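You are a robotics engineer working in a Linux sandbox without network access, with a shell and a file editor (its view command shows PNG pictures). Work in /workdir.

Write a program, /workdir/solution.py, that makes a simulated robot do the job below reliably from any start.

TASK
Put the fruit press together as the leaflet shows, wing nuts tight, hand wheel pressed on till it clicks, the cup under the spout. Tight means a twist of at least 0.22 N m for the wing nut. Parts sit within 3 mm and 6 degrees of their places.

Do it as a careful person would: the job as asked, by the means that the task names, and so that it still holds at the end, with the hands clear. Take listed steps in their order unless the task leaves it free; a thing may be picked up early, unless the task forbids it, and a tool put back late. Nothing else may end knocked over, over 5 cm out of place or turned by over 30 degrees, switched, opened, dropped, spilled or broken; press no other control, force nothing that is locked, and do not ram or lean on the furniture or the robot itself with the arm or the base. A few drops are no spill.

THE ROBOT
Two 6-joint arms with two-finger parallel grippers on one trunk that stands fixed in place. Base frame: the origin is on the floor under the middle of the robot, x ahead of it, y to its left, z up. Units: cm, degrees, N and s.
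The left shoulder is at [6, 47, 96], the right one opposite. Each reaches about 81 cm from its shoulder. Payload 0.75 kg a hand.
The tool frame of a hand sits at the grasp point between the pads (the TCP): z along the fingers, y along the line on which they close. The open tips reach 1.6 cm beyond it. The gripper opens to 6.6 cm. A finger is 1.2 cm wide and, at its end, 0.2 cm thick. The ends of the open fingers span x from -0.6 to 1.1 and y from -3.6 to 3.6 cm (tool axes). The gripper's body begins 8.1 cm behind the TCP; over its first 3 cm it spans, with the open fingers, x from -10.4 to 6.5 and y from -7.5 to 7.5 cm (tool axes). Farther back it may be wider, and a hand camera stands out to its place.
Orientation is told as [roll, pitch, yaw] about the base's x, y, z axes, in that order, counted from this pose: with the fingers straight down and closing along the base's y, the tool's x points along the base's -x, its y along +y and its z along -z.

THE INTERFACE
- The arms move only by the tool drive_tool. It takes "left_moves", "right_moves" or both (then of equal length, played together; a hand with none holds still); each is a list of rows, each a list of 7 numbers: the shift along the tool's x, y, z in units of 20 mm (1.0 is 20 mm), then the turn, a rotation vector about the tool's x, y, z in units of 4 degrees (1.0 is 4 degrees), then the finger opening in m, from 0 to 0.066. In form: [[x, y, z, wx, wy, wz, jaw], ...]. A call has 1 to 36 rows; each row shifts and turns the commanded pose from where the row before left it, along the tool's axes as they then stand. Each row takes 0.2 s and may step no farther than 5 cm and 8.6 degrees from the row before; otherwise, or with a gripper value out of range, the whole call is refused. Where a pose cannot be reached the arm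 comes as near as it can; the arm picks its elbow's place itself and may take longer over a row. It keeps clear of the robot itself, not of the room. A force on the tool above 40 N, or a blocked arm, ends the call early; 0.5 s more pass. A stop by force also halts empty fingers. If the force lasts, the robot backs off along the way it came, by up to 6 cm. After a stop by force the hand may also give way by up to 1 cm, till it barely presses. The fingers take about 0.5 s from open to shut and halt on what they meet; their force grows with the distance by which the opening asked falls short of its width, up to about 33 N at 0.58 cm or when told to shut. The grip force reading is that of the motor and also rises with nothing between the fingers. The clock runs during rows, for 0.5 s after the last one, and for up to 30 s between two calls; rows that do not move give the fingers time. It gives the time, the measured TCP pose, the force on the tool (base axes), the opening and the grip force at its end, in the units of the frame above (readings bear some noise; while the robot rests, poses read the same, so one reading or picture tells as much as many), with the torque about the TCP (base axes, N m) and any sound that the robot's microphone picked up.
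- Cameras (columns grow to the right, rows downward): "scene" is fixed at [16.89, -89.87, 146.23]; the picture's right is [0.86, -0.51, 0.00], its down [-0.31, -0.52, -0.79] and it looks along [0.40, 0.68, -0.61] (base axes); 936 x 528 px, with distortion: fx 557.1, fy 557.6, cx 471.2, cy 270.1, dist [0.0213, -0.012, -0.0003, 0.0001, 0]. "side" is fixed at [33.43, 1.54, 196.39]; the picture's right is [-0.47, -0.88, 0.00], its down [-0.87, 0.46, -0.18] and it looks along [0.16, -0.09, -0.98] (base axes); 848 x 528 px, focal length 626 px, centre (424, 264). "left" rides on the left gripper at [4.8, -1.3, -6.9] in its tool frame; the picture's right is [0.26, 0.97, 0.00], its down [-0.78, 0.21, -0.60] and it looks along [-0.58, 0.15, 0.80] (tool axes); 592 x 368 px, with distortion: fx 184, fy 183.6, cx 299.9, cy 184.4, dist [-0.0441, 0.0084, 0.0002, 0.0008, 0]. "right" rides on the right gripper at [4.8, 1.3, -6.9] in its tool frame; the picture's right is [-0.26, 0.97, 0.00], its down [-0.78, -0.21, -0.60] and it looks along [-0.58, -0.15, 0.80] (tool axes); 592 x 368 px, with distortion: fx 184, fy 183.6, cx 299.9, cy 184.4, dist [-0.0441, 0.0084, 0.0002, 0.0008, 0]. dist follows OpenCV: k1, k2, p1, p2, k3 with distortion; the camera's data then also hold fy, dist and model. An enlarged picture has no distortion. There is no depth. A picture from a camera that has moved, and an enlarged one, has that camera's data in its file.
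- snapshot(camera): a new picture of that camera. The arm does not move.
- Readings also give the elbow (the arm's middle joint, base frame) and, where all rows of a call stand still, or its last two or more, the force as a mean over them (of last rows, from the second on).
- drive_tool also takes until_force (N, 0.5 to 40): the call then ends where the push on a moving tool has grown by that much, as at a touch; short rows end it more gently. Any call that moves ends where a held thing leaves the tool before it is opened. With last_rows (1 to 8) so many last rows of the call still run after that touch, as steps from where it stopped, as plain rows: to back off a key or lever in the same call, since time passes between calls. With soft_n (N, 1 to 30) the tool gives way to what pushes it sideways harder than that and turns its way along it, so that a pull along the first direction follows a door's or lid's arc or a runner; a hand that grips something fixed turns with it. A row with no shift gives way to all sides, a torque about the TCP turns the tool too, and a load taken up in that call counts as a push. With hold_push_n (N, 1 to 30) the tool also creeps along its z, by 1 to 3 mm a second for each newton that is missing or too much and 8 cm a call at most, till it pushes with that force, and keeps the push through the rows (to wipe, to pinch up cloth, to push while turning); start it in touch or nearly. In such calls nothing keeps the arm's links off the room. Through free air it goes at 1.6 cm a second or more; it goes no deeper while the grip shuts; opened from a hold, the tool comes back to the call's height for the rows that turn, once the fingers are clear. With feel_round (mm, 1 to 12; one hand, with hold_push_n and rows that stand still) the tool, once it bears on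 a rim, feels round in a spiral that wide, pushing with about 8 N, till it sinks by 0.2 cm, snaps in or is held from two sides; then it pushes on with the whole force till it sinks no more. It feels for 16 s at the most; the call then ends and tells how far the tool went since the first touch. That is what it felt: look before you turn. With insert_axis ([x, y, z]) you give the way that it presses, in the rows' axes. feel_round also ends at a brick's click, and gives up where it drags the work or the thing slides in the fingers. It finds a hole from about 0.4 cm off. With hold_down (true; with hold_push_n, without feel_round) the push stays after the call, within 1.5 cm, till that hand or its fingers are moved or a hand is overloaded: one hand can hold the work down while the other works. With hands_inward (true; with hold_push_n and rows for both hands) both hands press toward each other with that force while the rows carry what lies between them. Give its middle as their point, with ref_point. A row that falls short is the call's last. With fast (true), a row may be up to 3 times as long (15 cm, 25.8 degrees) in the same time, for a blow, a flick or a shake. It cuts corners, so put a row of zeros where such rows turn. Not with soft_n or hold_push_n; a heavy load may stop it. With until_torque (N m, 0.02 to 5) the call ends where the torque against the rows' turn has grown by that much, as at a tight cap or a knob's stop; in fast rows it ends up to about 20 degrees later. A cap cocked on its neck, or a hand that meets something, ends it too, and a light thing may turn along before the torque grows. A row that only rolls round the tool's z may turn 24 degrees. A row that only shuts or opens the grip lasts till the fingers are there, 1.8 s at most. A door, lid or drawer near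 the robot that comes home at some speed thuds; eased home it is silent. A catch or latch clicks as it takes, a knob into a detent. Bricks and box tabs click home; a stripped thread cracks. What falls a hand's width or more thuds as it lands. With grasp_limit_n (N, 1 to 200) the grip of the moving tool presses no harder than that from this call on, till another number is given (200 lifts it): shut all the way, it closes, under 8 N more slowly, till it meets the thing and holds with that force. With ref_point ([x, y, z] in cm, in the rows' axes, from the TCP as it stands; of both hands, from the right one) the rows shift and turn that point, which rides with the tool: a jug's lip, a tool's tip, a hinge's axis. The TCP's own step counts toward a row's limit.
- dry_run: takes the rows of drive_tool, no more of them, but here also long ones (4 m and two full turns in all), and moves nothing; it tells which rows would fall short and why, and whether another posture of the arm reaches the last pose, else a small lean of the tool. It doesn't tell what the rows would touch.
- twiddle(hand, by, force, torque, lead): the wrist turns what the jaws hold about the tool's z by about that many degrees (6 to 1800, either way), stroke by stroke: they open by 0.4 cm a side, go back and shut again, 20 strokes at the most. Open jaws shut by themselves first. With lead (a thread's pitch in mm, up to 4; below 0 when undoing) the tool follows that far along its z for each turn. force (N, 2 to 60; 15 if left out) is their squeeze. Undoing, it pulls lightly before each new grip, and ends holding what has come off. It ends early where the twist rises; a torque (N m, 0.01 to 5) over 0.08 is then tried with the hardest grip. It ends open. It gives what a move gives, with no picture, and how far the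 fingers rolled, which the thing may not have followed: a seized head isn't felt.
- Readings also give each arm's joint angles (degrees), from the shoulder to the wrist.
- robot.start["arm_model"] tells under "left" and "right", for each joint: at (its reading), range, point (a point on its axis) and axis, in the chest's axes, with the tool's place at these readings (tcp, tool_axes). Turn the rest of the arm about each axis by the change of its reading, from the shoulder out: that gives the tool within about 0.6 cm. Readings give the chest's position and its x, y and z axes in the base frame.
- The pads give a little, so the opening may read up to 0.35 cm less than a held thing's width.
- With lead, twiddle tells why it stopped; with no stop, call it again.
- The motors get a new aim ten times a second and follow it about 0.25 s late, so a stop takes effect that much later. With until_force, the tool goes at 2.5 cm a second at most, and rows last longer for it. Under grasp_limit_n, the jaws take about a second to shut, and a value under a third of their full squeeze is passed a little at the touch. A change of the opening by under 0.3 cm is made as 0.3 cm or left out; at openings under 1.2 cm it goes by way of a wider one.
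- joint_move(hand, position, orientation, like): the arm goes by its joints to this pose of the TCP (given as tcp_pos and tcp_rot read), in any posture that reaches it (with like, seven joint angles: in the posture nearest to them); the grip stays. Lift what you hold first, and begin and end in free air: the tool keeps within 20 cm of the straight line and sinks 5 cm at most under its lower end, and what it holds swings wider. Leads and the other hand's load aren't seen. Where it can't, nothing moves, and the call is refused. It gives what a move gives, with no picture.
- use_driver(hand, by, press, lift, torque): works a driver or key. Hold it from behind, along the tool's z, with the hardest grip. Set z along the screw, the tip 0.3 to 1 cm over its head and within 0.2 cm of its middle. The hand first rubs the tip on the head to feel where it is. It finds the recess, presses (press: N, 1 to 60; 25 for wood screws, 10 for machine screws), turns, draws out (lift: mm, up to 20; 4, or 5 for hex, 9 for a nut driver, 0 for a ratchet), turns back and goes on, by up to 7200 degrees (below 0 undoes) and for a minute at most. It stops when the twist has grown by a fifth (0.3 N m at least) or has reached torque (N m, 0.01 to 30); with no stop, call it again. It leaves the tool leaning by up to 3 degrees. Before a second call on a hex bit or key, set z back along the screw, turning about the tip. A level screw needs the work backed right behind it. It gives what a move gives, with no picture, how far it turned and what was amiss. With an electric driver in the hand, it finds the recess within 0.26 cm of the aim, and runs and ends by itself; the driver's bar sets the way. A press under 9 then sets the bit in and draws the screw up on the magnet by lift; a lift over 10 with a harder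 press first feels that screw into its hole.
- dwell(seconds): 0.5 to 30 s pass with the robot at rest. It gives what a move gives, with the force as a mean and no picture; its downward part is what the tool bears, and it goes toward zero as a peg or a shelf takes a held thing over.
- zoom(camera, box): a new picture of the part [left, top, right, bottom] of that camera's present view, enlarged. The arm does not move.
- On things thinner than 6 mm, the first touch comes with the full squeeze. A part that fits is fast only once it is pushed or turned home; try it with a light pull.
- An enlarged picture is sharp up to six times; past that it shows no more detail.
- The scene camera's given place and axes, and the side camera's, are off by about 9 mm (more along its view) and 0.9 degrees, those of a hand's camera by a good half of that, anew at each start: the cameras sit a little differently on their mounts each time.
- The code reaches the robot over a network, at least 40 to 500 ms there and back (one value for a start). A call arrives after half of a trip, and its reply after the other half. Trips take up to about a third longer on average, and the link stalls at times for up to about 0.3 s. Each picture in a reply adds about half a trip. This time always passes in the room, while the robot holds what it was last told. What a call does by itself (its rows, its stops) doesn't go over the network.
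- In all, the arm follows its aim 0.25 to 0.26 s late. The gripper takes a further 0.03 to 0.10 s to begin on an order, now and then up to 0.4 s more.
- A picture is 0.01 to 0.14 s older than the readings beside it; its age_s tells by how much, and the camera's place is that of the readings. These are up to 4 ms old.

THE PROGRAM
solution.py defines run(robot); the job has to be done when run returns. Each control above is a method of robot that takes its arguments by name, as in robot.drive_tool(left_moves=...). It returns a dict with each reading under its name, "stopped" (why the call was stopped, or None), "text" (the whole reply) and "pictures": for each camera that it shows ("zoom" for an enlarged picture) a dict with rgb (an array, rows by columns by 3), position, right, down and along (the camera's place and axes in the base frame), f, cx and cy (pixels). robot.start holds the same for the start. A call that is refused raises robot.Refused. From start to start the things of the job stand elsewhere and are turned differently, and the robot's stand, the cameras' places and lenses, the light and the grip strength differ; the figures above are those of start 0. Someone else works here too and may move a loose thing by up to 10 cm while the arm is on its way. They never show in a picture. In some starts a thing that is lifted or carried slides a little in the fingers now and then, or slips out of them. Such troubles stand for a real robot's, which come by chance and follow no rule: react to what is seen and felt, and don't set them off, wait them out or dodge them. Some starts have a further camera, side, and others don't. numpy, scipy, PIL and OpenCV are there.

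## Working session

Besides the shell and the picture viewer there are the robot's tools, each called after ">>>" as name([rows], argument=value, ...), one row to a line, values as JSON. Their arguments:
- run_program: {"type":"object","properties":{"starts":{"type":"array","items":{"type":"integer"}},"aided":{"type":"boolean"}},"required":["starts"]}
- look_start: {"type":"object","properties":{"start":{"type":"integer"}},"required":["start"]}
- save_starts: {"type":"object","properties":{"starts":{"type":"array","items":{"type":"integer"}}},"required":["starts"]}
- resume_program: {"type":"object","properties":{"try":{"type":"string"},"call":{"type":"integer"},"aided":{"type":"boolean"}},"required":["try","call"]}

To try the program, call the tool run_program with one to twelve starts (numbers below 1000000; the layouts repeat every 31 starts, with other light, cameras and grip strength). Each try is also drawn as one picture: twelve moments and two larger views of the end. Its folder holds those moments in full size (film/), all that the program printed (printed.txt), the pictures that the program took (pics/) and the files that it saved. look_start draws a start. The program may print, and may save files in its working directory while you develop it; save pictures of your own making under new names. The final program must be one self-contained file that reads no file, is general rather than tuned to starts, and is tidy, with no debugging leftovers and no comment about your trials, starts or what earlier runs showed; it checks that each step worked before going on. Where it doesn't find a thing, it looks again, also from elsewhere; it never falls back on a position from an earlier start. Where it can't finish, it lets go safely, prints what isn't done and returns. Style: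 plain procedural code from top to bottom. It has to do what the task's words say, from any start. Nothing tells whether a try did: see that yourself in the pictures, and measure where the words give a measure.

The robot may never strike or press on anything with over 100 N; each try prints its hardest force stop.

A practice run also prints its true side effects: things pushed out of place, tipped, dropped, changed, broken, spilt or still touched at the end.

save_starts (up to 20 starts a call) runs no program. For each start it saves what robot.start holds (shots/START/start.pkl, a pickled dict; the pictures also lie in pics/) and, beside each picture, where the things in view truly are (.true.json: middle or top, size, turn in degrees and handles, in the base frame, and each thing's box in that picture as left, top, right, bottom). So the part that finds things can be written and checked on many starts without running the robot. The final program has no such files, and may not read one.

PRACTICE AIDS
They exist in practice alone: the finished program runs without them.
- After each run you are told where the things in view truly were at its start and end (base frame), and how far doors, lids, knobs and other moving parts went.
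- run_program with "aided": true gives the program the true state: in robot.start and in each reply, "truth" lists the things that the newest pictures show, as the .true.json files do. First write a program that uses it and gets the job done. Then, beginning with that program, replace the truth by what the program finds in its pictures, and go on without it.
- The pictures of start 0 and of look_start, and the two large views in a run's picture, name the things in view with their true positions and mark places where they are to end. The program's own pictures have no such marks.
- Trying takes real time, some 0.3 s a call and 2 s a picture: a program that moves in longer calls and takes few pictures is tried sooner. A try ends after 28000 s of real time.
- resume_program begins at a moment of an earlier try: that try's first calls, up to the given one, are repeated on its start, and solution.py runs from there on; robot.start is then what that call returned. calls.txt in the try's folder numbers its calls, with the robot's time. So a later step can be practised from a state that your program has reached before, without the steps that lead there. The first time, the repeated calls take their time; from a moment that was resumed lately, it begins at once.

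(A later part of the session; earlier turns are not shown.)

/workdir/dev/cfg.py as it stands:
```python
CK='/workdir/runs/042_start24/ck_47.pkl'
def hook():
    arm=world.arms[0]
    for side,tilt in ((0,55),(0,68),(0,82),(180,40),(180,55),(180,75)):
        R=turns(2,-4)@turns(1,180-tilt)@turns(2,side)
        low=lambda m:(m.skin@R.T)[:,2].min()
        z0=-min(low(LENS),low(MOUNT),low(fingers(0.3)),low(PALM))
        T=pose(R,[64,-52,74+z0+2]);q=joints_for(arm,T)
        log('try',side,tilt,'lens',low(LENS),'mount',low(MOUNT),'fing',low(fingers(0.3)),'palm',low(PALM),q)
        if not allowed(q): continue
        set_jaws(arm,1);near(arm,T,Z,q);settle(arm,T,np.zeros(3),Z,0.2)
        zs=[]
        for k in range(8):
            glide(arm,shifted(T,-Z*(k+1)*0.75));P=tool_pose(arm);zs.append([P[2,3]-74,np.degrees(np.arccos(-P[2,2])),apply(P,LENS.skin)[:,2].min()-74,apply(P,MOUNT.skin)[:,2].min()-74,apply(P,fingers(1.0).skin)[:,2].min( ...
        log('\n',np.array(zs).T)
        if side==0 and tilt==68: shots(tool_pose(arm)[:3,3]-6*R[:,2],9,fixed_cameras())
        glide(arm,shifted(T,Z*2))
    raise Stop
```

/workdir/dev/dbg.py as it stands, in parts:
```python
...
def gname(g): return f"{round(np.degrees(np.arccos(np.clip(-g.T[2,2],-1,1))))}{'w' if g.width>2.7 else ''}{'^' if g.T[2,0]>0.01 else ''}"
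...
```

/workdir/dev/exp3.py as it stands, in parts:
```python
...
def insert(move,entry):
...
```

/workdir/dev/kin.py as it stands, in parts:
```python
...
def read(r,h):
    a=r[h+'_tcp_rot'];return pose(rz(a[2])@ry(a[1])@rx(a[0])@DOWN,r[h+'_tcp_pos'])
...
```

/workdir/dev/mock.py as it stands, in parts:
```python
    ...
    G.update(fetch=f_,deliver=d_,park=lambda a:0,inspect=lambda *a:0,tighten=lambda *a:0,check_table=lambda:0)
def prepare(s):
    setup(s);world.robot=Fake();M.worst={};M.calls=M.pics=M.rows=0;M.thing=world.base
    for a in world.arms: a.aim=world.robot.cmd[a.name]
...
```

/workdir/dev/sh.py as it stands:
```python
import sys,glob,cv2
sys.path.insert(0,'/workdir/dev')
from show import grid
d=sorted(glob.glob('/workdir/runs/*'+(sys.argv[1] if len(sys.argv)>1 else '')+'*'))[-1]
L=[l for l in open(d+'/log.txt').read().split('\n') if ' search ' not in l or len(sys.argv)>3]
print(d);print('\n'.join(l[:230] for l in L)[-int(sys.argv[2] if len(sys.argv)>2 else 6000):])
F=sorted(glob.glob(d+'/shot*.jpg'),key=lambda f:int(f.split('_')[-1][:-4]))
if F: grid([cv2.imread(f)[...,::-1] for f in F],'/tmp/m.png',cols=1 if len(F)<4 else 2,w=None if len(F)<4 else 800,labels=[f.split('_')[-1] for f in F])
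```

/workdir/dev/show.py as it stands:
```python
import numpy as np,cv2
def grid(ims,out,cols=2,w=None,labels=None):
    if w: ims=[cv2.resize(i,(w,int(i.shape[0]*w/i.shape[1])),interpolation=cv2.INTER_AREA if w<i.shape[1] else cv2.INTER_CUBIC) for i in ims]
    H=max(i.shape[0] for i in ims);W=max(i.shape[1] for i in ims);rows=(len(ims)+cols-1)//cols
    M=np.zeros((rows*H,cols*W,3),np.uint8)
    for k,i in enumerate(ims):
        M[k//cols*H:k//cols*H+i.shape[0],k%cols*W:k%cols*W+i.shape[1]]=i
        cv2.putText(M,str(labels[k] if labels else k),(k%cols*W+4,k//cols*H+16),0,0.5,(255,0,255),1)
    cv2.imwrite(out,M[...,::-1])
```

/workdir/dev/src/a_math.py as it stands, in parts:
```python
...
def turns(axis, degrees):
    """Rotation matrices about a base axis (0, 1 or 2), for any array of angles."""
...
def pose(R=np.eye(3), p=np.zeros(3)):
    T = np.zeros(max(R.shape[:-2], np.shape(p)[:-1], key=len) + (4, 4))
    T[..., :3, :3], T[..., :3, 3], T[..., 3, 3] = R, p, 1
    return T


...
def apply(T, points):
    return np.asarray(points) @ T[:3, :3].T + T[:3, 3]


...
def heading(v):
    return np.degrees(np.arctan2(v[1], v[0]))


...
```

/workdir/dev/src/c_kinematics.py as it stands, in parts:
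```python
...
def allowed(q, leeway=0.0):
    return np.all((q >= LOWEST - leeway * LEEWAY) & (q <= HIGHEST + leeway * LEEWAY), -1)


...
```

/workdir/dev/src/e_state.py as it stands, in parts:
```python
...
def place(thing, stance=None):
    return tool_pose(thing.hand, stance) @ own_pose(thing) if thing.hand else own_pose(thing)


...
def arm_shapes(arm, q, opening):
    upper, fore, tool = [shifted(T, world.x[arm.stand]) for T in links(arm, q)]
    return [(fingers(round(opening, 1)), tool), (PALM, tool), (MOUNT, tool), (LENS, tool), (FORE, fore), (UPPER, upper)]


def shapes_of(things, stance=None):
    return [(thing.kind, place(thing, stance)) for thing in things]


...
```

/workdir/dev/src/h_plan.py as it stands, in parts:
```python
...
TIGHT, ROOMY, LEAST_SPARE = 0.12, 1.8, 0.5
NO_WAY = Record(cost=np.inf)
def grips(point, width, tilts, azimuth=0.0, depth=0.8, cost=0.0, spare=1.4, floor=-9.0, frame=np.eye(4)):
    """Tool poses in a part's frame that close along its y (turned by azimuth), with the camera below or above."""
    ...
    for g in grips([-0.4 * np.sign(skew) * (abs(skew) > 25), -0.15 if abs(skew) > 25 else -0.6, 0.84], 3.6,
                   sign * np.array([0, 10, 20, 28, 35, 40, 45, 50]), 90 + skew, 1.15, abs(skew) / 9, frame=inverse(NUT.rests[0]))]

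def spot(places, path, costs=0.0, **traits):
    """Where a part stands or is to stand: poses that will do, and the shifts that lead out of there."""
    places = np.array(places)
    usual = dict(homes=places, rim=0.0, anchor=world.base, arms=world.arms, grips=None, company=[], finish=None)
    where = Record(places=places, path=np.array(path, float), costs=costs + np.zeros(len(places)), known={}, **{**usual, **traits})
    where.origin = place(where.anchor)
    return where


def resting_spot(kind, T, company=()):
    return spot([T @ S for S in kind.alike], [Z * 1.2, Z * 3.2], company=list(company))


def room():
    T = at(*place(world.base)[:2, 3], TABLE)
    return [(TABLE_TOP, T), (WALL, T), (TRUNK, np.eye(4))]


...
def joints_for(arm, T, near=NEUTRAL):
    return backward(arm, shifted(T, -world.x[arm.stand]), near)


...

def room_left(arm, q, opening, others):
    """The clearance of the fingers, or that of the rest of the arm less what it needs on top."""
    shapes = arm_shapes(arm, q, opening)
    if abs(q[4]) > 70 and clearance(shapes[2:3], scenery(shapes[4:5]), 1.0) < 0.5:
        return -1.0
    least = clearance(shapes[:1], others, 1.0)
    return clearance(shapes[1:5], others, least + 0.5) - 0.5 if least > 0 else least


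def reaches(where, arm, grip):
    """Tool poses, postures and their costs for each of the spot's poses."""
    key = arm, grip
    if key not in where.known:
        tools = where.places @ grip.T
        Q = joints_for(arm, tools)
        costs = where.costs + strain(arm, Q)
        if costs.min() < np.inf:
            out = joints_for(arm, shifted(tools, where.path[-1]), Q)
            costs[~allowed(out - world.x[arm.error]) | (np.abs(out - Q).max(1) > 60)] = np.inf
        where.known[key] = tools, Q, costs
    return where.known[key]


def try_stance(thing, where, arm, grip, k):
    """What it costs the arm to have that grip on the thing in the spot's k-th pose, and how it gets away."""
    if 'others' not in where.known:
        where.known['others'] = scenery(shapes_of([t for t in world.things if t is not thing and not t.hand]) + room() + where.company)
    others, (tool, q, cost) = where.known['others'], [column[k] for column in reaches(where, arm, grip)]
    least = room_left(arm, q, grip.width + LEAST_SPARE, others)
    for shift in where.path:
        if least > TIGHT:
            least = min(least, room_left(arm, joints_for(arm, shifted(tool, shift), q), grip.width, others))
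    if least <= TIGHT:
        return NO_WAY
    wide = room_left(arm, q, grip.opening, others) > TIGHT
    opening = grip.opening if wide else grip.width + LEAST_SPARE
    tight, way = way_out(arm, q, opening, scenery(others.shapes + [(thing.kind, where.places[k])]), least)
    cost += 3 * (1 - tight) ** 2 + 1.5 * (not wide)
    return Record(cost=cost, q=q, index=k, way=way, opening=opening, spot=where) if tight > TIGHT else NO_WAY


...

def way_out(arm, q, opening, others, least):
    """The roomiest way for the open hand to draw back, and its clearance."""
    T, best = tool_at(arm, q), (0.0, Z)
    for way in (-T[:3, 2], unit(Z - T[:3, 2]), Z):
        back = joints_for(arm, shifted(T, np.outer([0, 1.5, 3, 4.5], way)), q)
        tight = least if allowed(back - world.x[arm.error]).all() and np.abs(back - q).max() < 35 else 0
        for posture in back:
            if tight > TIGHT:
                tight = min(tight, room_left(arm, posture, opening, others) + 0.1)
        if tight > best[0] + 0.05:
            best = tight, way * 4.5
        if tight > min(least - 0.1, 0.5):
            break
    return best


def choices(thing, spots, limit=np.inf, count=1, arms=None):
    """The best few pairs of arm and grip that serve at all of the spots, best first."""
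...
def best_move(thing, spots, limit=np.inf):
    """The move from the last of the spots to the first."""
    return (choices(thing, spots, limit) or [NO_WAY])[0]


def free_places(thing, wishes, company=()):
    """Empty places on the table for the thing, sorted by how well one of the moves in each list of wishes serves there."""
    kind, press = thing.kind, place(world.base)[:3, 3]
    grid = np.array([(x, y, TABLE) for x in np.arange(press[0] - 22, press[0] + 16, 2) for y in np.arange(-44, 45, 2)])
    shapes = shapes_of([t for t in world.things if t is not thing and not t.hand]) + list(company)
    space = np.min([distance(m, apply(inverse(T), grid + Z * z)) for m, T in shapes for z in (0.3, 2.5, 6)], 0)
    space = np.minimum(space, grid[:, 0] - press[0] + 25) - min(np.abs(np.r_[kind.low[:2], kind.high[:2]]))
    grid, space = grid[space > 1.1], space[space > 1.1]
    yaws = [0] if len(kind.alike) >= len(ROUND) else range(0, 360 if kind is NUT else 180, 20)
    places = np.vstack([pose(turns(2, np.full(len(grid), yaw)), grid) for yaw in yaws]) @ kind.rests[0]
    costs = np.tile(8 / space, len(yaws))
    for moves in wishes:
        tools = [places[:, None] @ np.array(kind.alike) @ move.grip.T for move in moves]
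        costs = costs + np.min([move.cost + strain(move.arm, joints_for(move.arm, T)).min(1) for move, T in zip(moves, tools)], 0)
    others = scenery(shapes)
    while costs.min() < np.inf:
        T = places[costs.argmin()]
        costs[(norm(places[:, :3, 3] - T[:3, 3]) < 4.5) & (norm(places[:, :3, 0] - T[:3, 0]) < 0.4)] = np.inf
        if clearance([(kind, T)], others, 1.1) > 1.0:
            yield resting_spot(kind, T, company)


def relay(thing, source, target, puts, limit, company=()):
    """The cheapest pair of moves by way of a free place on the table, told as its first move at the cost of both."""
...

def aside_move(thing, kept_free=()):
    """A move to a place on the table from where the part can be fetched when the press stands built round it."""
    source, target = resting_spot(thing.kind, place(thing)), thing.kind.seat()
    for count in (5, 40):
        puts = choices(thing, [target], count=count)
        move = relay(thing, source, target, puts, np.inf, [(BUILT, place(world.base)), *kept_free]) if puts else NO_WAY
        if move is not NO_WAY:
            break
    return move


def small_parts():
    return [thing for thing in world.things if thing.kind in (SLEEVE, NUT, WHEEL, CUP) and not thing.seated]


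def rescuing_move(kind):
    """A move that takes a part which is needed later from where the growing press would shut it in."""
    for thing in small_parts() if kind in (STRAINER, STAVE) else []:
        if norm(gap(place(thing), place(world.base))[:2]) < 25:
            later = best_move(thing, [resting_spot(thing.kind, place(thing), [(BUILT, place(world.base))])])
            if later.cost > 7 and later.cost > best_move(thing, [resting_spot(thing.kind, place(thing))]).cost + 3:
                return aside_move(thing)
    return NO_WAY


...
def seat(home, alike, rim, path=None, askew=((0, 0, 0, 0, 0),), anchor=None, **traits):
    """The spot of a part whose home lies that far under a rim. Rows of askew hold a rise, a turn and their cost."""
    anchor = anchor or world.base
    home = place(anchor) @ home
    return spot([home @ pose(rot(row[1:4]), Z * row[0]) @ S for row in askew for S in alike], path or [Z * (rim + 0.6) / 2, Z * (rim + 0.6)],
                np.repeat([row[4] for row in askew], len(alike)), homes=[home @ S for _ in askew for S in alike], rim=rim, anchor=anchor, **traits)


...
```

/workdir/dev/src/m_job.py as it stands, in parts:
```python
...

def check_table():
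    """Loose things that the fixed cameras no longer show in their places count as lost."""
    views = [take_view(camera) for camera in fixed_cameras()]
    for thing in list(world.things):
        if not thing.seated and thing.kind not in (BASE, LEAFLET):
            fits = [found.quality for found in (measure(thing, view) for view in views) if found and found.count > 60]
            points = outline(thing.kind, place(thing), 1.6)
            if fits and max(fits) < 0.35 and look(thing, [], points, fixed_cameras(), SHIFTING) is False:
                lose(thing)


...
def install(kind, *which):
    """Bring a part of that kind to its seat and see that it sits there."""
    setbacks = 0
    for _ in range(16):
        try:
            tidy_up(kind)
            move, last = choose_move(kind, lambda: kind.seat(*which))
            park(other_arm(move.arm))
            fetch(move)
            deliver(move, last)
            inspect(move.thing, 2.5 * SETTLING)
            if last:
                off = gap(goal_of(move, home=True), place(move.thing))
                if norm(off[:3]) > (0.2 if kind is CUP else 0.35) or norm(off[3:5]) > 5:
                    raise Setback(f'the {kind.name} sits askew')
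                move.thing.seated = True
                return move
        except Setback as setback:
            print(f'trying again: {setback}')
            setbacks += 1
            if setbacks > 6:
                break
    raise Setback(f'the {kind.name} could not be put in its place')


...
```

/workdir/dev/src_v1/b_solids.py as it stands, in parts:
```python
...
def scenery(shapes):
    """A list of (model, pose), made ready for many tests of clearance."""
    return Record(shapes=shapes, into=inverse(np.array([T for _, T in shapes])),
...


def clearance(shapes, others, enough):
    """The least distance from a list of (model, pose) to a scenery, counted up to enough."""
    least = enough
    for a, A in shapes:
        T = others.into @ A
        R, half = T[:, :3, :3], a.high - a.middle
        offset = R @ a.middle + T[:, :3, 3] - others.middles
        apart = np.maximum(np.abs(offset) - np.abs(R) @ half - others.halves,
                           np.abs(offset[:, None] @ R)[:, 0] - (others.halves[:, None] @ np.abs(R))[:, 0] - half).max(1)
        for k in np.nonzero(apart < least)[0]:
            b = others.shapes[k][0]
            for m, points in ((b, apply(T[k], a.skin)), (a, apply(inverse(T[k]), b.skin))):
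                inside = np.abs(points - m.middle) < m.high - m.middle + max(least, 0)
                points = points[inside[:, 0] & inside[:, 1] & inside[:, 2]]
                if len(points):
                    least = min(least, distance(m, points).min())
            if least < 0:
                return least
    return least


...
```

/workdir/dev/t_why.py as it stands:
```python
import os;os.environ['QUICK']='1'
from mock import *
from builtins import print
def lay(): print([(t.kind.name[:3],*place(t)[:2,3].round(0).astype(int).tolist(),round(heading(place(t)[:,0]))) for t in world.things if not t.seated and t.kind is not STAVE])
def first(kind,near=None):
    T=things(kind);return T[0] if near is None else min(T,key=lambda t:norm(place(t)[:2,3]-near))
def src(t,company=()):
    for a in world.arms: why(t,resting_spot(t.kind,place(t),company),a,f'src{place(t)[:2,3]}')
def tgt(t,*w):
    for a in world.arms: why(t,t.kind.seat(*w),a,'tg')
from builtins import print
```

>>> resume_program(try="042_start24", call=47, aided=true)

```text
start 24: the program ran to its end; ended at 117 s after 10 calls; force stops 1, the hardest at 40 N; side effects: none; picture: runs/045_start24/film.png
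truly, at the start (base frame, cm): oak stave middle [46.8, 39.7, 79.3], turned -73.0 degrees; oak stave middle [48.3, 34.7, 79.3], turned -73.0 degrees; oak stave middle [49.9, 29.7, 79.3], turned -73.0 degrees; oak stave middle [51.4, 24.8, 79.3], turned -73.0 degrees; oak stave middle [52.9, 19.8, 79.3], turned -73.0 degrees; oak stave middle [42.9, -15.0, 79.3], turned -92.0 degrees; oak stave middle [42.7, -20.1, 79.3], turned -92.0 degrees; oak stave middle [42.5, -25.3, 79.3], turned -92.0 degrees; oak stave middle [42.3, -30.5, 79.3], turned -92.0 degrees; oak stave middle [42.1, -35.7, 79.3], turned -92.0 degrees; post sleeve middle [30.8, 30.0, 77.0], turned 165.0 degrees; post sleeve middle [29.5, 10.4, 77.0], turned -160.0 degrees; strainer disc middle [36.3, 45.8, 75.5], turned 2.0 degrees; basket hoop middle [56.7, -22.2, 74.7], turned -113.0 degrees; press yoke middle [67.0, 37.6, 79.3], turned -68.0 degrees; enamel juice cup middle [33.4, 22.0, 75.9], turned 28.0 degrees
truly, at the end (base frame, cm): oak stave middle [46.8, 39.7, 79.3], turned -73.0 degrees; oak stave middle [48.3, 34.7, 79.3], turned -73.0 degrees; oak stave middle [49.9, 29.7, 79.3], turned -73.0 degrees; oak stave middle [51.4, 24.8, 79.3], turned -73.0 degrees; oak stave middle [52.9, 19.8, 79.3], turned -73.0 degrees; oak stave middle [42.9, -15.0, 79.3], turned -92.0 degrees; oak stave middle [42.7, -20.1, 79.3], turned -92.0 degrees; oak stave middle [42.5, -25.3, 79.3], turned -92.0 degrees; oak stave middle [42.3, -30.5, 79.3], turned -92.0 degrees; oak stave middle [42.1, -35.7, 79.3], turned -92.0 degrees; post sleeve middle [30.8, 30.0, 77.0], turned 165.0 degrees; post sleeve middle [29.5, 10.4, 77.0], turned -160.0 degrees; strainer disc middle [36.3, 45.8, 75.5], turned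 2.0 degrees; basket hoop middle [56.7, -22.2, 74.7], turned -113.0 degrees; press yoke middle [67.0, 37.6, 79.3], turned -68.0 degrees; enamel juice cup middle [33.4, 22.0, 75.9], turned 28.0 degrees
ot))
         ~^^^^^^^^^^^^^^
  File "/workdir/dev/full.py", line 69, in main
    if 'hook' in cfg: cfg['hook']()
                      ~~~~~~~~~~~^^
  File "<string>", line 14, in hook
  File "/workdir/dev/src/i_motion.py", line 108, in glide
    follow(arm, postures_to(arm, goals, pace))
    ~~~~~~^^^^^^^^^^^^^^^^^^^^^^^^^^^^^^^^^^^^
  File "/workdir/dev/src/i_motion.py", line 104, in follow
    drive(arm, some)
    ~~~~~^^^^^^^^^^^
  File "/workdir/dev/src/i_motion.py", line 51, in drive
    raise Setback('the arm met something on its way')
harness.Setback: the arm met something on its way
```

```bash
cd /workdir/dev; python sh.py 045 12000;  cat /tmp/p1.txt | sed 's/{no arm can bring the \([a-z]*\)[^}]*}/NO-\1/g' | cut -c1-300
```

```text
/workdir/runs/045_start24
[47] try 0 55 lens -1.28 mount 9.05 fing -1.61 palm 1.7 [ -5.43  43.11 102.57  -3.31 -20.71   2.28]
[57] TEXT drive_tool stopped in row 5 (right hand): the force on the tool passed its limit at 40 N (the readings are from after the stop); the commanded pose is now the measured one stops so far: 1, the hardest at 40 N | stopped i
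[57] Traceback (most recent call last):
  File "/workdir/dev/harness.py", line 68, in guarded
    try: f(Proxy(robot))
         ~^^^^^^^^^^^^^^
  File "/workdir/dev/full.py", line 69, in main
    if 'hook' in cfg: cfg['hook']()
                      ~~~~~~~~~~~^^
  File "<string>", line 14, in hook
  File "/workdir/dev/src/i_motion.py", line 108, in glide
    follow(arm, postures_to(arm, goals, pace))
    ~~~~~~^^^^^^^^^^^^^^^^^^^^^^^^^^^^^^^^^^^^
  File "/workdir/dev/src/i_motion.py", line 104, in follow
    drive(arm, some)
    ~~~~~^^^^^^^^^^^
  File "/workdir/dev/src/i_motion.py", line 51, in drive
    raise Setback('the arm met something on its way')
harness.Setback: the arm met something on its way

[57] SAY ot))
         ~^^^^^^^^^^^^^^
  File "/workdir/dev/full.py", line 69, in main
    if 'hook' in cfg: cfg['hook']()
                      ~~~~~~~~~~~^^
  File "<string>", line 14, in hook
  File "/workdir/dev/src/i_motion.py", line 108, in glide
    follow(arm, postures_to(arm, goals, pace))
    ~~~~~~^^^^^^^^^^^^^^^^^^^^^^^^^^^^^^^^^^^^
  File "/workdir/dev/src/i_motion.py", line 104, in follow
    drive(arm, some)
    ~~~~~^^^^^^^^^^^
  File "/workdir/dev/src/i_motion.py", line 51, in drive
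    raise Setback('the arm met something on its way')
harness.Setback: the arm met something on its way

[57] END real 17 cpu 1

12 [ 55. -10.] sle:r39:14>! NO-strainer NO-strainer NO-strainer 
```

```bash
cd /workdir/dev; python - <<'E'
s=open('cfg.py').read()
s=s.replace("for k in range(8):","for k in range(12):").replace("*0.75)","*0.5)").replace("        log('\\n',","            if P[2,3]-(T[2,3]-(k+1)*0.5)>0.8: break\n        log('\\n',").replace("(0,55),","")
open('cfg.py','w').write(s)
E
```

```text
(no output)
```

>>> resume_program(try="042_start24", call=47, aided=true)

```text
start 24: the program ran to its end; ended at 158 s after 35 calls; force stops 0; side effects: none; picture: runs/046_start24/film.png
truly, at the start (base frame, cm): oak stave middle [46.8, 39.7, 79.3], turned -73.0 degrees; oak stave middle [48.3, 34.7, 79.3], turned -73.0 degrees; oak stave middle [49.9, 29.7, 79.3], turned -73.0 degrees; oak stave middle [51.4, 24.8, 79.3], turned -73.0 degrees; oak stave middle [52.9, 19.8, 79.3], turned -73.0 degrees; oak stave middle [42.9, -15.0, 79.3], turned -92.0 degrees; oak stave middle [42.7, -20.1, 79.3], turned -92.0 degrees; oak stave middle [42.5, -25.3, 79.3], turned -92.0 degrees; oak stave middle [42.3, -30.5, 79.3], turned -92.0 degrees; oak stave middle [42.1, -35.7, 79.3], turned -92.0 degrees; post sleeve middle [30.8, 30.0, 77.0], turned 165.0 degrees; post sleeve middle [29.5, 10.4, 77.0], turned -160.0 degrees; strainer disc middle [36.3, 45.8, 75.5], turned 2.0 degrees; basket hoop middle [56.7, -22.2, 74.7], turned -113.0 degrees; press yoke middle [67.0, 37.6, 79.3], turned -68.0 degrees; enamel juice cup middle [33.4, 22.0, 75.9], turned 28.0 degrees
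truly, at the end (base frame, cm): oak stave middle [46.8, 39.7, 79.3], turned -73.0 degrees; oak stave middle [48.3, 34.7, 79.3], turned -73.0 degrees; oak stave middle [49.9, 29.7, 79.3], turned -73.0 degrees; oak stave middle [51.4, 24.8, 79.3], turned -73.0 degrees; oak stave middle [52.9, 19.8, 79.3], turned -73.0 degrees; oak stave middle [42.9, -15.0, 79.3], turned -92.0 degrees; oak stave middle [42.7, -20.1, 79.3], turned -92.0 degrees; oak stave middle [42.5, -25.3, 79.3], turned -92.0 degrees; oak stave middle [42.3, -30.5, 79.3], turned -92.0 degrees; oak stave middle [42.1, -35.7, 79.3], turned -92.0 degrees; post sleeve middle [30.8, 30.0, 77.0], turned 165.0 degrees; post sleeve middle [29.5, 10.4, 77.0], turned -160.0 degrees; strainer disc middle [36.3, 45.8, 75.5], turned 2.0 degrees; basket hoop middle [56.7, -22.2, 74.7], turned -113.0 degrees; press yoke middle [67.0, 37.6, 79.3], turned -68.0 degrees; enamel juice cup middle [33.4, 22.0, 75.9], turned 28.0 degrees
```

```bash
cd /workdir/dev; python sh.py 046 12000;  cat /tmp/p1.txt | sed 's/{no arm can bring the \([a-z]*\)[^}]*}/NO-\1/g' | cut -c1-300
```

```text
/workdir/runs/046_start24
[47] try 0 68 lens -3.42 mount 7.09 fing -1.38 palm -0.3 [ -5.51  44.45 106.98  -2.2  -39.45   1.13]
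[58] 
 [[ 4.87  4.37  3.92  3.48  3.54  3.67]
 [68.04 68.14 68.03 68.26 68.71 69.5 ]
 [ 1.44  0.92  0.48  0.01  0.    0.  ]
 [11.95 11.43 10.99 10.52 10.51 10.5 ]
 [ 3.49  2.99  2.53  2.1   2.17  2.32]
 [ 4.    3.1   3.9   5.4  11.9  19.  ]]
[61] try 0 82 lens -5.53 mount 4.57 fing -2.29 palm -2.44 [ -5.56  47.78 108.38  -1.81 -58.17   0.74]
[71] 
 [[ 7.06  6.54  6.13  5.87  5.97]
 [82.07 81.84 81.9  82.42 83.18]
 [ 1.51  1.03  0.61  0.27  0.26]
 [11.61 11.14 10.72 10.36 10.3 ]
 [ 4.76  4.26  3.85  3.54  3.56]
 [ 2.4   2.5   3.9   7.7  13.5 ]]
[72] try 180 40 lens 7.44 mount -0.49 fing -1.29 palm 3.83 [ -5.32  42.13  94.13  12.74   3.84 166.28]
[81] 
 [[ 2.74  2.32  1.98  1.93  1.9 ]
 [39.62 39.89 40.1  40.52 40.83]
 [10.19  9.77  9.42  9.36  9.31]
 [ 2.35  1.86  1.47  1.3   1.19]
 [ 1.45  1.03  0.7   0.65  0.63]
 [ 2.9   2.6   5.   12.1  18.7 ]]
[82] try 180 55 lens 6.59 mount -4.49 fing -1.0 palm 1.62 [ -5.43  38.74 103.56 176.07  17.34   2.93]
[82] try 180 75 lens 4.76 mount -9.3 fing -1.24 palm -1.48 [ -5.54  37.89 110.54 177.84  43.44   1.17]
[82] END real 59 cpu 2

12 [ 55. -10.] sle:r39:14>! NO-strainer NO-strainer NO-strainer NO-strainer NO-strainer NO-strainer NO-strainer {giving up: the strainer could not be put in its place; not done: the strainer, the staves, the hoop, the left sleeve, the right sleeve, the yoke, the left wing nut, the right wing nut, th
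13 [55.  0.] sle:r45:13>! 
```

```bash
cd /workdir/dev; cat > /tmp/t3.py <<'E'
import sys;sys.path.insert(0,'/workdir/dev')
from t_why import *
def opt(t,arm,width,maxroll,off,n=8000):
    oth=[x for x in world.things if x is not t];O=shapes_of(oth);S=scenery(O);TB=scenery(room());p=apply(place(t),[0,0,1.1])*[1,1,0]+Z*74
    rng=np.random.default_rng(0);R=[]
    az0=heading(p-arm.shoulder)
    def ev(v):
        az,tilt,roll,side,z,dx,dy=v
        M_=turns(2,az0+az)@turns(1,180-tilt)@turns(2,side+roll);T=pose(M_,p+[dx,dy,z]-M_@[PAD_X_OFFSET,0,1.3])
        q=joints_for(arm,T)
        if not allowed(q,1) or abs(roll)>maxroll or np.hypot(dx,dy)>off or z>0.95: return None
        sh=arm_shapes(arm,q,width)[:5]
        c=[clearance([a],S,2) for a in sh];tb=clearance(sh,TB,1)
        return (min(*c,tb*4),*v,*c,tb)
    for i in range(n):
        if i<n/2: v=np.array([rng.uniform(-40,45),rng.uniform(25,60),rng.uniform(-1,1)*maxroll,rng.integers(2)*180,0.9,*rng.uniform(-1,1,2)*off*.7])
        else: R.sort(key=lambda r:-r[0]);v=np.array(R[rng.integers(10)][1:8])+rng.normal(size=7)*[2,1.5,maxroll/15,0,0.05,off/6,off/6]
        r=ev(v)
        if r: R.append(r)
    R.sort(key=lambda r:-r[0]);print(np.array(R[:2]))
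prepare(0);t=first(NUT,(69,-18));a=world.arms[0]
opt(t,a,4.1,0,0);opt(t,a,4.1,12,0.3);opt(t,a,2,20,1.3);opt(t,a,0,90,2.3)
E
python /tmp/t3.py
```

```text
[[-0.37 29.44 58.09  0.    0.    0.76  0.    0.   -0.37 -0.03  2.    1.24  0.27 -0.03]
 [-0.38 29.39 57.74  0.    0.    0.72  0.    0.   -0.38 -0.    2.    1.24  0.32 -0.  ]]
[[ -0.04  32.29  60.16  -9.93   0.     0.87   0.18  -0.22  -0.    -0.04   1.95   2.     0.03  -0.01]
 [ -0.04  32.61  60.45 -10.9    0.     0.91   0.18  -0.07  -0.01  -0.04   1.67   2.     0.01  -0.  ]]
[[-0.   23.02 57.61 -1.31  0.    0.82  1.09 -0.61  0.59 -0.    2.    1.48  0.12  0.08]
 [-0.   24.82 58.15 -0.46  0.    0.82  0.93 -0.61  0.68 -0.    2.    1.45  0.13  0.01]]
[[  1.17  28.14  44.69 -41.77 180.     0.94   1.09  -2.     2.     1.17   1.52   1.18   2.     0.4 ]
 [  1.12  28.96  45.06 -39.78 180.     0.84   1.02  -2.03   2.     1.19   1.31   1.12   2.     0.28]]
```

```bash
cd /workdir/dev; python - <<'E'
s=open('src/h_plan.py').read()
s=s.replace("np.arange(press[0] - 22, press[0] + 16, 2)","np.arange(press[0] - 21.5, press[0] + 16, 2)")
s=s.replace("    space = np.minimum(space, grid[:, 0] - press[0] + 25) - min(np.abs(np.r_[kind.low[:2], kind.high[:2]]))\n","    space = np.minimum(space - min(np.abs(np.r_[kind.low[:2], kind.high[:2]])), grid[:, 0] - press[0] + 23)\n")
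s=s.replace("np.array([0, 10, 20, 28, 35, 40, 45, 50])","np.array([0, 10, 20, 28, 35, 40, 45, 50, 54, 58])")
s=s.replace("company=[], finish=None)","company=[], daring=0.0, finish=None)")
s=s.replace('''def resting_spot(kind, T, company=()):
    return spot([T @ S for S in kind.alike], [Z * 1.2, Z * 3.2], company=list(company))''','''def resting_spot(kind, T, company=(), daring=0.0):
    return spot([T @ S for S in kind.alike], [Z * 1.2, Z * 3.2], company=list(company), daring=daring)''')
a=s.index('def room_left(');b=s.index('def reaches(')
s=s[:a]+'''def room_left(arm, q, opening, others, daring=0.0):
    """The clearance of the fingers, or that of the rest of the arm less what it needs on top."""
    shapes = arm_shapes(arm, q, opening)
    if abs(q[4]) > 70 and clearance(shapes[2:3], scenery(shapes[4:5]), 1.0) < 0.5:
        return -1.0
    least = clearance(shapes[:1], others, 1.0 - daring, -daring)
    return daring + (clearance(shapes[1:5], others, least + 0.5, -daring) - 0.5 if least > -daring else least)


'''+s[b:]
s=s.replace("grip.width + LEAST_SPARE, others)\n","grip.width + LEAST_SPARE, others, where.daring)\n").replace("q), grip.width, others))","q), grip.width, others, where.daring))")
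s=s.replace("wide = room_left(arm, q, grip.opening, others) > TIGHT","wide = room_left(arm, q, grip.opening, others, where.daring) > max(TIGHT, where.daring)")
s=s.replace("where.places[k])]), least)","where.places[k])]), least, where.daring)").replace("def way_out(arm, q, opening, others, least):","def way_out(arm, q, opening, others, least, daring):").replace("room_left(arm, posture, opening, others) + 0.1","room_left(arm, posture, opening, others, daring) + 0.1")
a=s.index('def aside_move(');b=s.index('def small_parts(')
s=s[:a]+'''def aside_move(thing, kept_free=()):
    """A move to a place on the table from where the part can be fetched when the press stands built round it."""
    target = thing.kind.seat()
    for count, daring in ((5, 0), (40, 0), (40, 0.25), (40, 0.5), (40, 0.75)):
        source, puts = resting_spot(thing.kind, place(thing), daring=daring), choices(thing, [target], count=count)
        move = relay(thing, source, target, puts, np.inf, [(BUILT, place(world.base)), *kept_free]) if puts else NO_WAY
        if move is not NO_WAY:
            break
    return move


'''+s[b:]
s=s.replace("later.cost > best_move(thing, [resting_spot(thing.kind, place(thing))]).cost + 3:\n                return aside_move(thing)","later.cost >= best_move(thing, [resting_spot(thing.kind, place(thing))]).cost + 3:\n                move = aside_move(thing)\n                if move is not NO_WAY:\n                    return move")
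open('src/h_plan.py','w').write(s)
s=open('src/b_solids.py').read()
s=s.replace('''def clearance(shapes, others, enough):
    """The least distance from a list of (model, pose) to a scenery, counted up to enough."""''','''def clearance(shapes, others, enough, too_little=0.0):
    """The least distance from a list of (model, pose) to a scenery, exact between the two bounds."""''').replace("            if least < 0:\n","            if least < too_little:\n").replace("np.nonzero(apart < least)[0]","np.nonzero(apart < max(least, 0))[0]")
open('src/b_solids.py','w').write(s)
E
cat > cfg.py <<'E'
SKIP=('strainer','staves','hoop')
E
cat > q.sh <<'E'
#!/bin/bash
sed 's/{no arm can bring the \([a-z]*\)[^}]*}/NO-\1/g; s/\(NO-[a-z]* \)\1*/\1/g; s/{giving up[^}]*}//; s/| 0 calls 0 rows 0 pics//' "$@" | cut -c1-420
E
chmod +x q.sh; sed -i 's/if setbacks > 6:/if setbacks > SETBACKS:/' src/m_job.py; sed -i 's/^def check_table/SETBACKS = 6\n\n\ndef check_table/' src/m_job.py; sed -i "s/^def prepare(s):/G['SETBACKS']=0 if os.environ.get('QUICK') else 2\ndef prepare(s):/" mock.py
QUICK=1 timeout 560 python mock.py 0 7 > /tmp/p1.txt 2>&1 & QUICK=1 timeout 560 python mock.py 10 12  > /tmp/p2.txt 2>&1; wait; ./q.sh /tmp/p1.txt /tmp/p2.txt
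```

```text
0 [ 60. -10.] str:l12:5> sta:r24^:10 sta:r50w:11 sta:l0w:7> sta:l12w:7> sta:l12w:9> NO-nut   77 s 
7 [65.  5.] sta:l82w:10 sta:l82:14 sta:l82w:10 cup:l33w:7>! hoo:r32:13> whe:r0:7>  37 s 
10 [55.  5.] sle:l57:16>! sta:l50w:11 nut:r62w^:13> nut:l56w^:15>  129 s 
12 [ 55. -10.] sle:r39:14>! str:l0:4> sta:l0:5> nut:l110w:12> nut:r100w:13>  135 s 
```

```bash
cd /workdir/dev; cat > /tmp/t1.py <<'E'
import sys;sys.path.insert(0,'/workdir/dev')
from t_why import *
prepare(0);t=first(NUT,(69,-18));a=world.arms[0];print(place(t))
for d in (0.75,1,1.3):
    w=resting_spot(NUT,place(t),daring=d)
    for m in choices(t,[w],count=3): print(d,gname(m.grip),m.cost,NUT.grips.index(m.grip),[round(clearance([x],w.known['others'],2,-2),2) for x in arm_shapes(a,m.take.q,4.1)[:5]],m.take.way)
E
python /tmp/t1.py; (QUICK=1 nohup python mock.py 1 2 3 4 5 6 8 9 11 13 14 15 16 17 18 20 21 22 23 25 26 27 28 29 30 > /tmp/p1.txt 2>&1 &)
```

```text
[[ -0.49  -0.     0.87  68.69]
 [  0.87  -0.     0.49 -17.64]
 [  0.     1.     0.    74.79]
 [  0.     0.     0.     1.  ]]
```

>>> run_program(starts=[24,30], aided=true)

```text
start 24: the program ran to its end; ended at 1448 s after 767 calls; force stops 5, the hardest at 49 N; side effects: none; picture: runs/047_start24/film.png
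truly, at the start (base frame, cm): oak stave middle [46.8, 39.7, 79.3], turned -73.0 degrees; oak stave middle [48.3, 34.7, 79.3], turned -73.0 degrees; oak stave middle [49.9, 29.7, 79.3], turned -73.0 degrees; oak stave middle [51.4, 24.8, 79.3], turned -73.0 degrees; oak stave middle [52.9, 19.8, 79.3], turned -73.0 degrees; oak stave middle [42.9, -15.0, 79.3], turned -92.0 degrees; oak stave middle [42.7, -20.1, 79.3], turned -92.0 degrees; oak stave middle [42.5, -25.3, 79.3], turned -92.0 degrees; oak stave middle [42.3, -30.5, 79.3], turned -92.0 degrees; oak stave middle [42.1, -35.7, 79.3], turned -92.0 degrees; post sleeve middle [30.8, 30.0, 77.0], turned 165.0 degrees; post sleeve middle [29.5, 10.4, 77.0], turned -160.0 degrees; strainer disc middle [36.3, 45.8, 75.5], turned 2.0 degrees; basket hoop middle [56.7, -22.2, 74.7], turned -113.0 degrees; press yoke middle [67.0, 37.6, 79.3], turned -68.0 degrees; enamel juice cup middle [33.4, 22.0, 75.9], turned 28.0 degrees
truly, at the end (base frame, cm): oak stave middle [46.8, 39.7, 79.3], turned -73.0 degrees; oak stave middle [48.3, 34.7, 79.3], turned -73.0 degrees; oak stave middle [49.9, 29.7, 79.3], turned -73.0 degrees; oak stave middle [51.4, 24.8, 79.3], turned -73.0 degrees; oak stave middle [52.9, 19.8, 79.3], turned -73.0 degrees; oak stave middle [42.9, -15.0, 79.3], turned -92.0 degrees; oak stave middle [42.7, -20.1, 79.3], turned -92.0 degrees; oak stave middle [42.5, -25.3, 79.3], turned -92.0 degrees; oak stave middle [42.3, -30.5, 79.3], turned -92.0 degrees; oak stave middle [42.1, -35.7, 79.3], turned -92.0 degrees; post sleeve middle [50.0, -9.9, 88.8], turned -175.0 degrees; post sleeve middle [50.1, 9.8, 88.8], turned -135.0 degrees; strainer disc middle [36.3, 45.8, 75.5], turned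 2.0 degrees; basket hoop middle [56.7, -22.2, 74.7], turned -113.0 degrees; press yoke middle [50.0, -0.1, 94.9], turned -90.0 degrees; enamel juice cup middle [38.1, -0.4, 76.2], turned -56.0 degrees
trying again: the cup sits askew
trying again: the cup sits askew
trying again: the cup sits askew
trying again: the cup sits askew
trying again: the cup sits badly in the fingers
trying again: the cup sits askew
trying again: the cup sits askew
giving up: the cup could not be put in its place; not done: the cup

start 30: the program ran to its end; ended at 476 s after 303 calls; force stops 0; side effects: none; picture: runs/047_start30/film.png
truly, at the start (base frame, cm): oak stave middle [43.8, 38.8, 79.3], turned -87.0 degrees; oak stave middle [44.1, 33.6, 79.3], turned -87.0 degrees; oak stave middle [44.3, 28.5, 79.3], turned -87.0 degrees; oak stave middle [44.5, 23.3, 79.3], turned -87.0 degrees; oak stave middle [44.8, 18.1, 79.3], turned -87.0 degrees; oak stave middle [43.1, -22.7, 79.3], turned -91.0 degrees; oak stave middle [43.0, -27.9, 79.3], turned -91.0 degrees; oak stave middle [42.9, -33.1, 79.3], turned -91.0 degrees; oak stave middle [42.9, -38.3, 79.3], turned -91.0 degrees; oak stave middle [42.8, -43.5, 79.3], turned -91.0 degrees; post sleeve middle [38.3, -8.8, 77.0], turned 138.0 degrees; post sleeve middle [46.1, -15.1, 77.0], turned -146.0 degrees; strainer disc middle [32.8, 53.9, 75.5], turned 16.0 degrees; basket hoop middle [57.6, -33.0, 74.7], turned -74.0 degrees; press yoke middle [59.0, 37.4, 79.3], turned 73.0 degrees; enamel juice cup middle [31.0, 13.6, 75.9], turned 89.0 degrees
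truly, at the end (base frame, cm): oak stave middle [43.8, 38.8, 79.3], turned -87.0 degrees; oak stave middle [44.1, 33.6, 79.3], turned -87.0 degrees; oak stave middle [44.3, 28.5, 79.3], turned -87.0 degrees; oak stave middle [44.5, 23.3, 79.3], turned -87.0 degrees; oak stave middle [44.8, 18.1, 79.3], turned -87.0 degrees; oak stave middle [43.1, -22.7, 79.3], turned -91.0 degrees; oak stave middle [43.0, -27.9, 79.3], turned -91.0 degrees; oak stave middle [42.9, -33.1, 79.3], turned -91.0 degrees; oak stave middle [42.9, -38.3, 79.3], turned -91.0 degrees; oak stave middle [42.8, -43.5, 79.3], turned -91.0 degrees; post sleeve middle [50.0, 9.7, 88.8], turned 164.0 degrees; post sleeve middle [50.0, -9.9, 88.8], turned 164.0 degrees; strainer disc middle [32.8, 53.9, 75.5], turned 16.0 degrees; basket hoop middle [57.6, -33.0, 74.7], turned -74.0 degrees; press yoke middle [50.0, 0.0, 94.9], turned 90.0 degrees; enamel juice cup middle [31.0, 13.6, 75.9], turned 89.0 degrees
trying again: the nut is not where it was
trying again: the fingers missed the nut
trying again: the nut slipped out of the fingers
trying again: the nut is not where it was
trying again: the nut is not where it was
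trying again: the nut is not where it was
trying again: the nut is not where it was
giving up: the nut could not be put in its place; not done: the left wing nut, the right wing nut, the hand wheel, the cup
```

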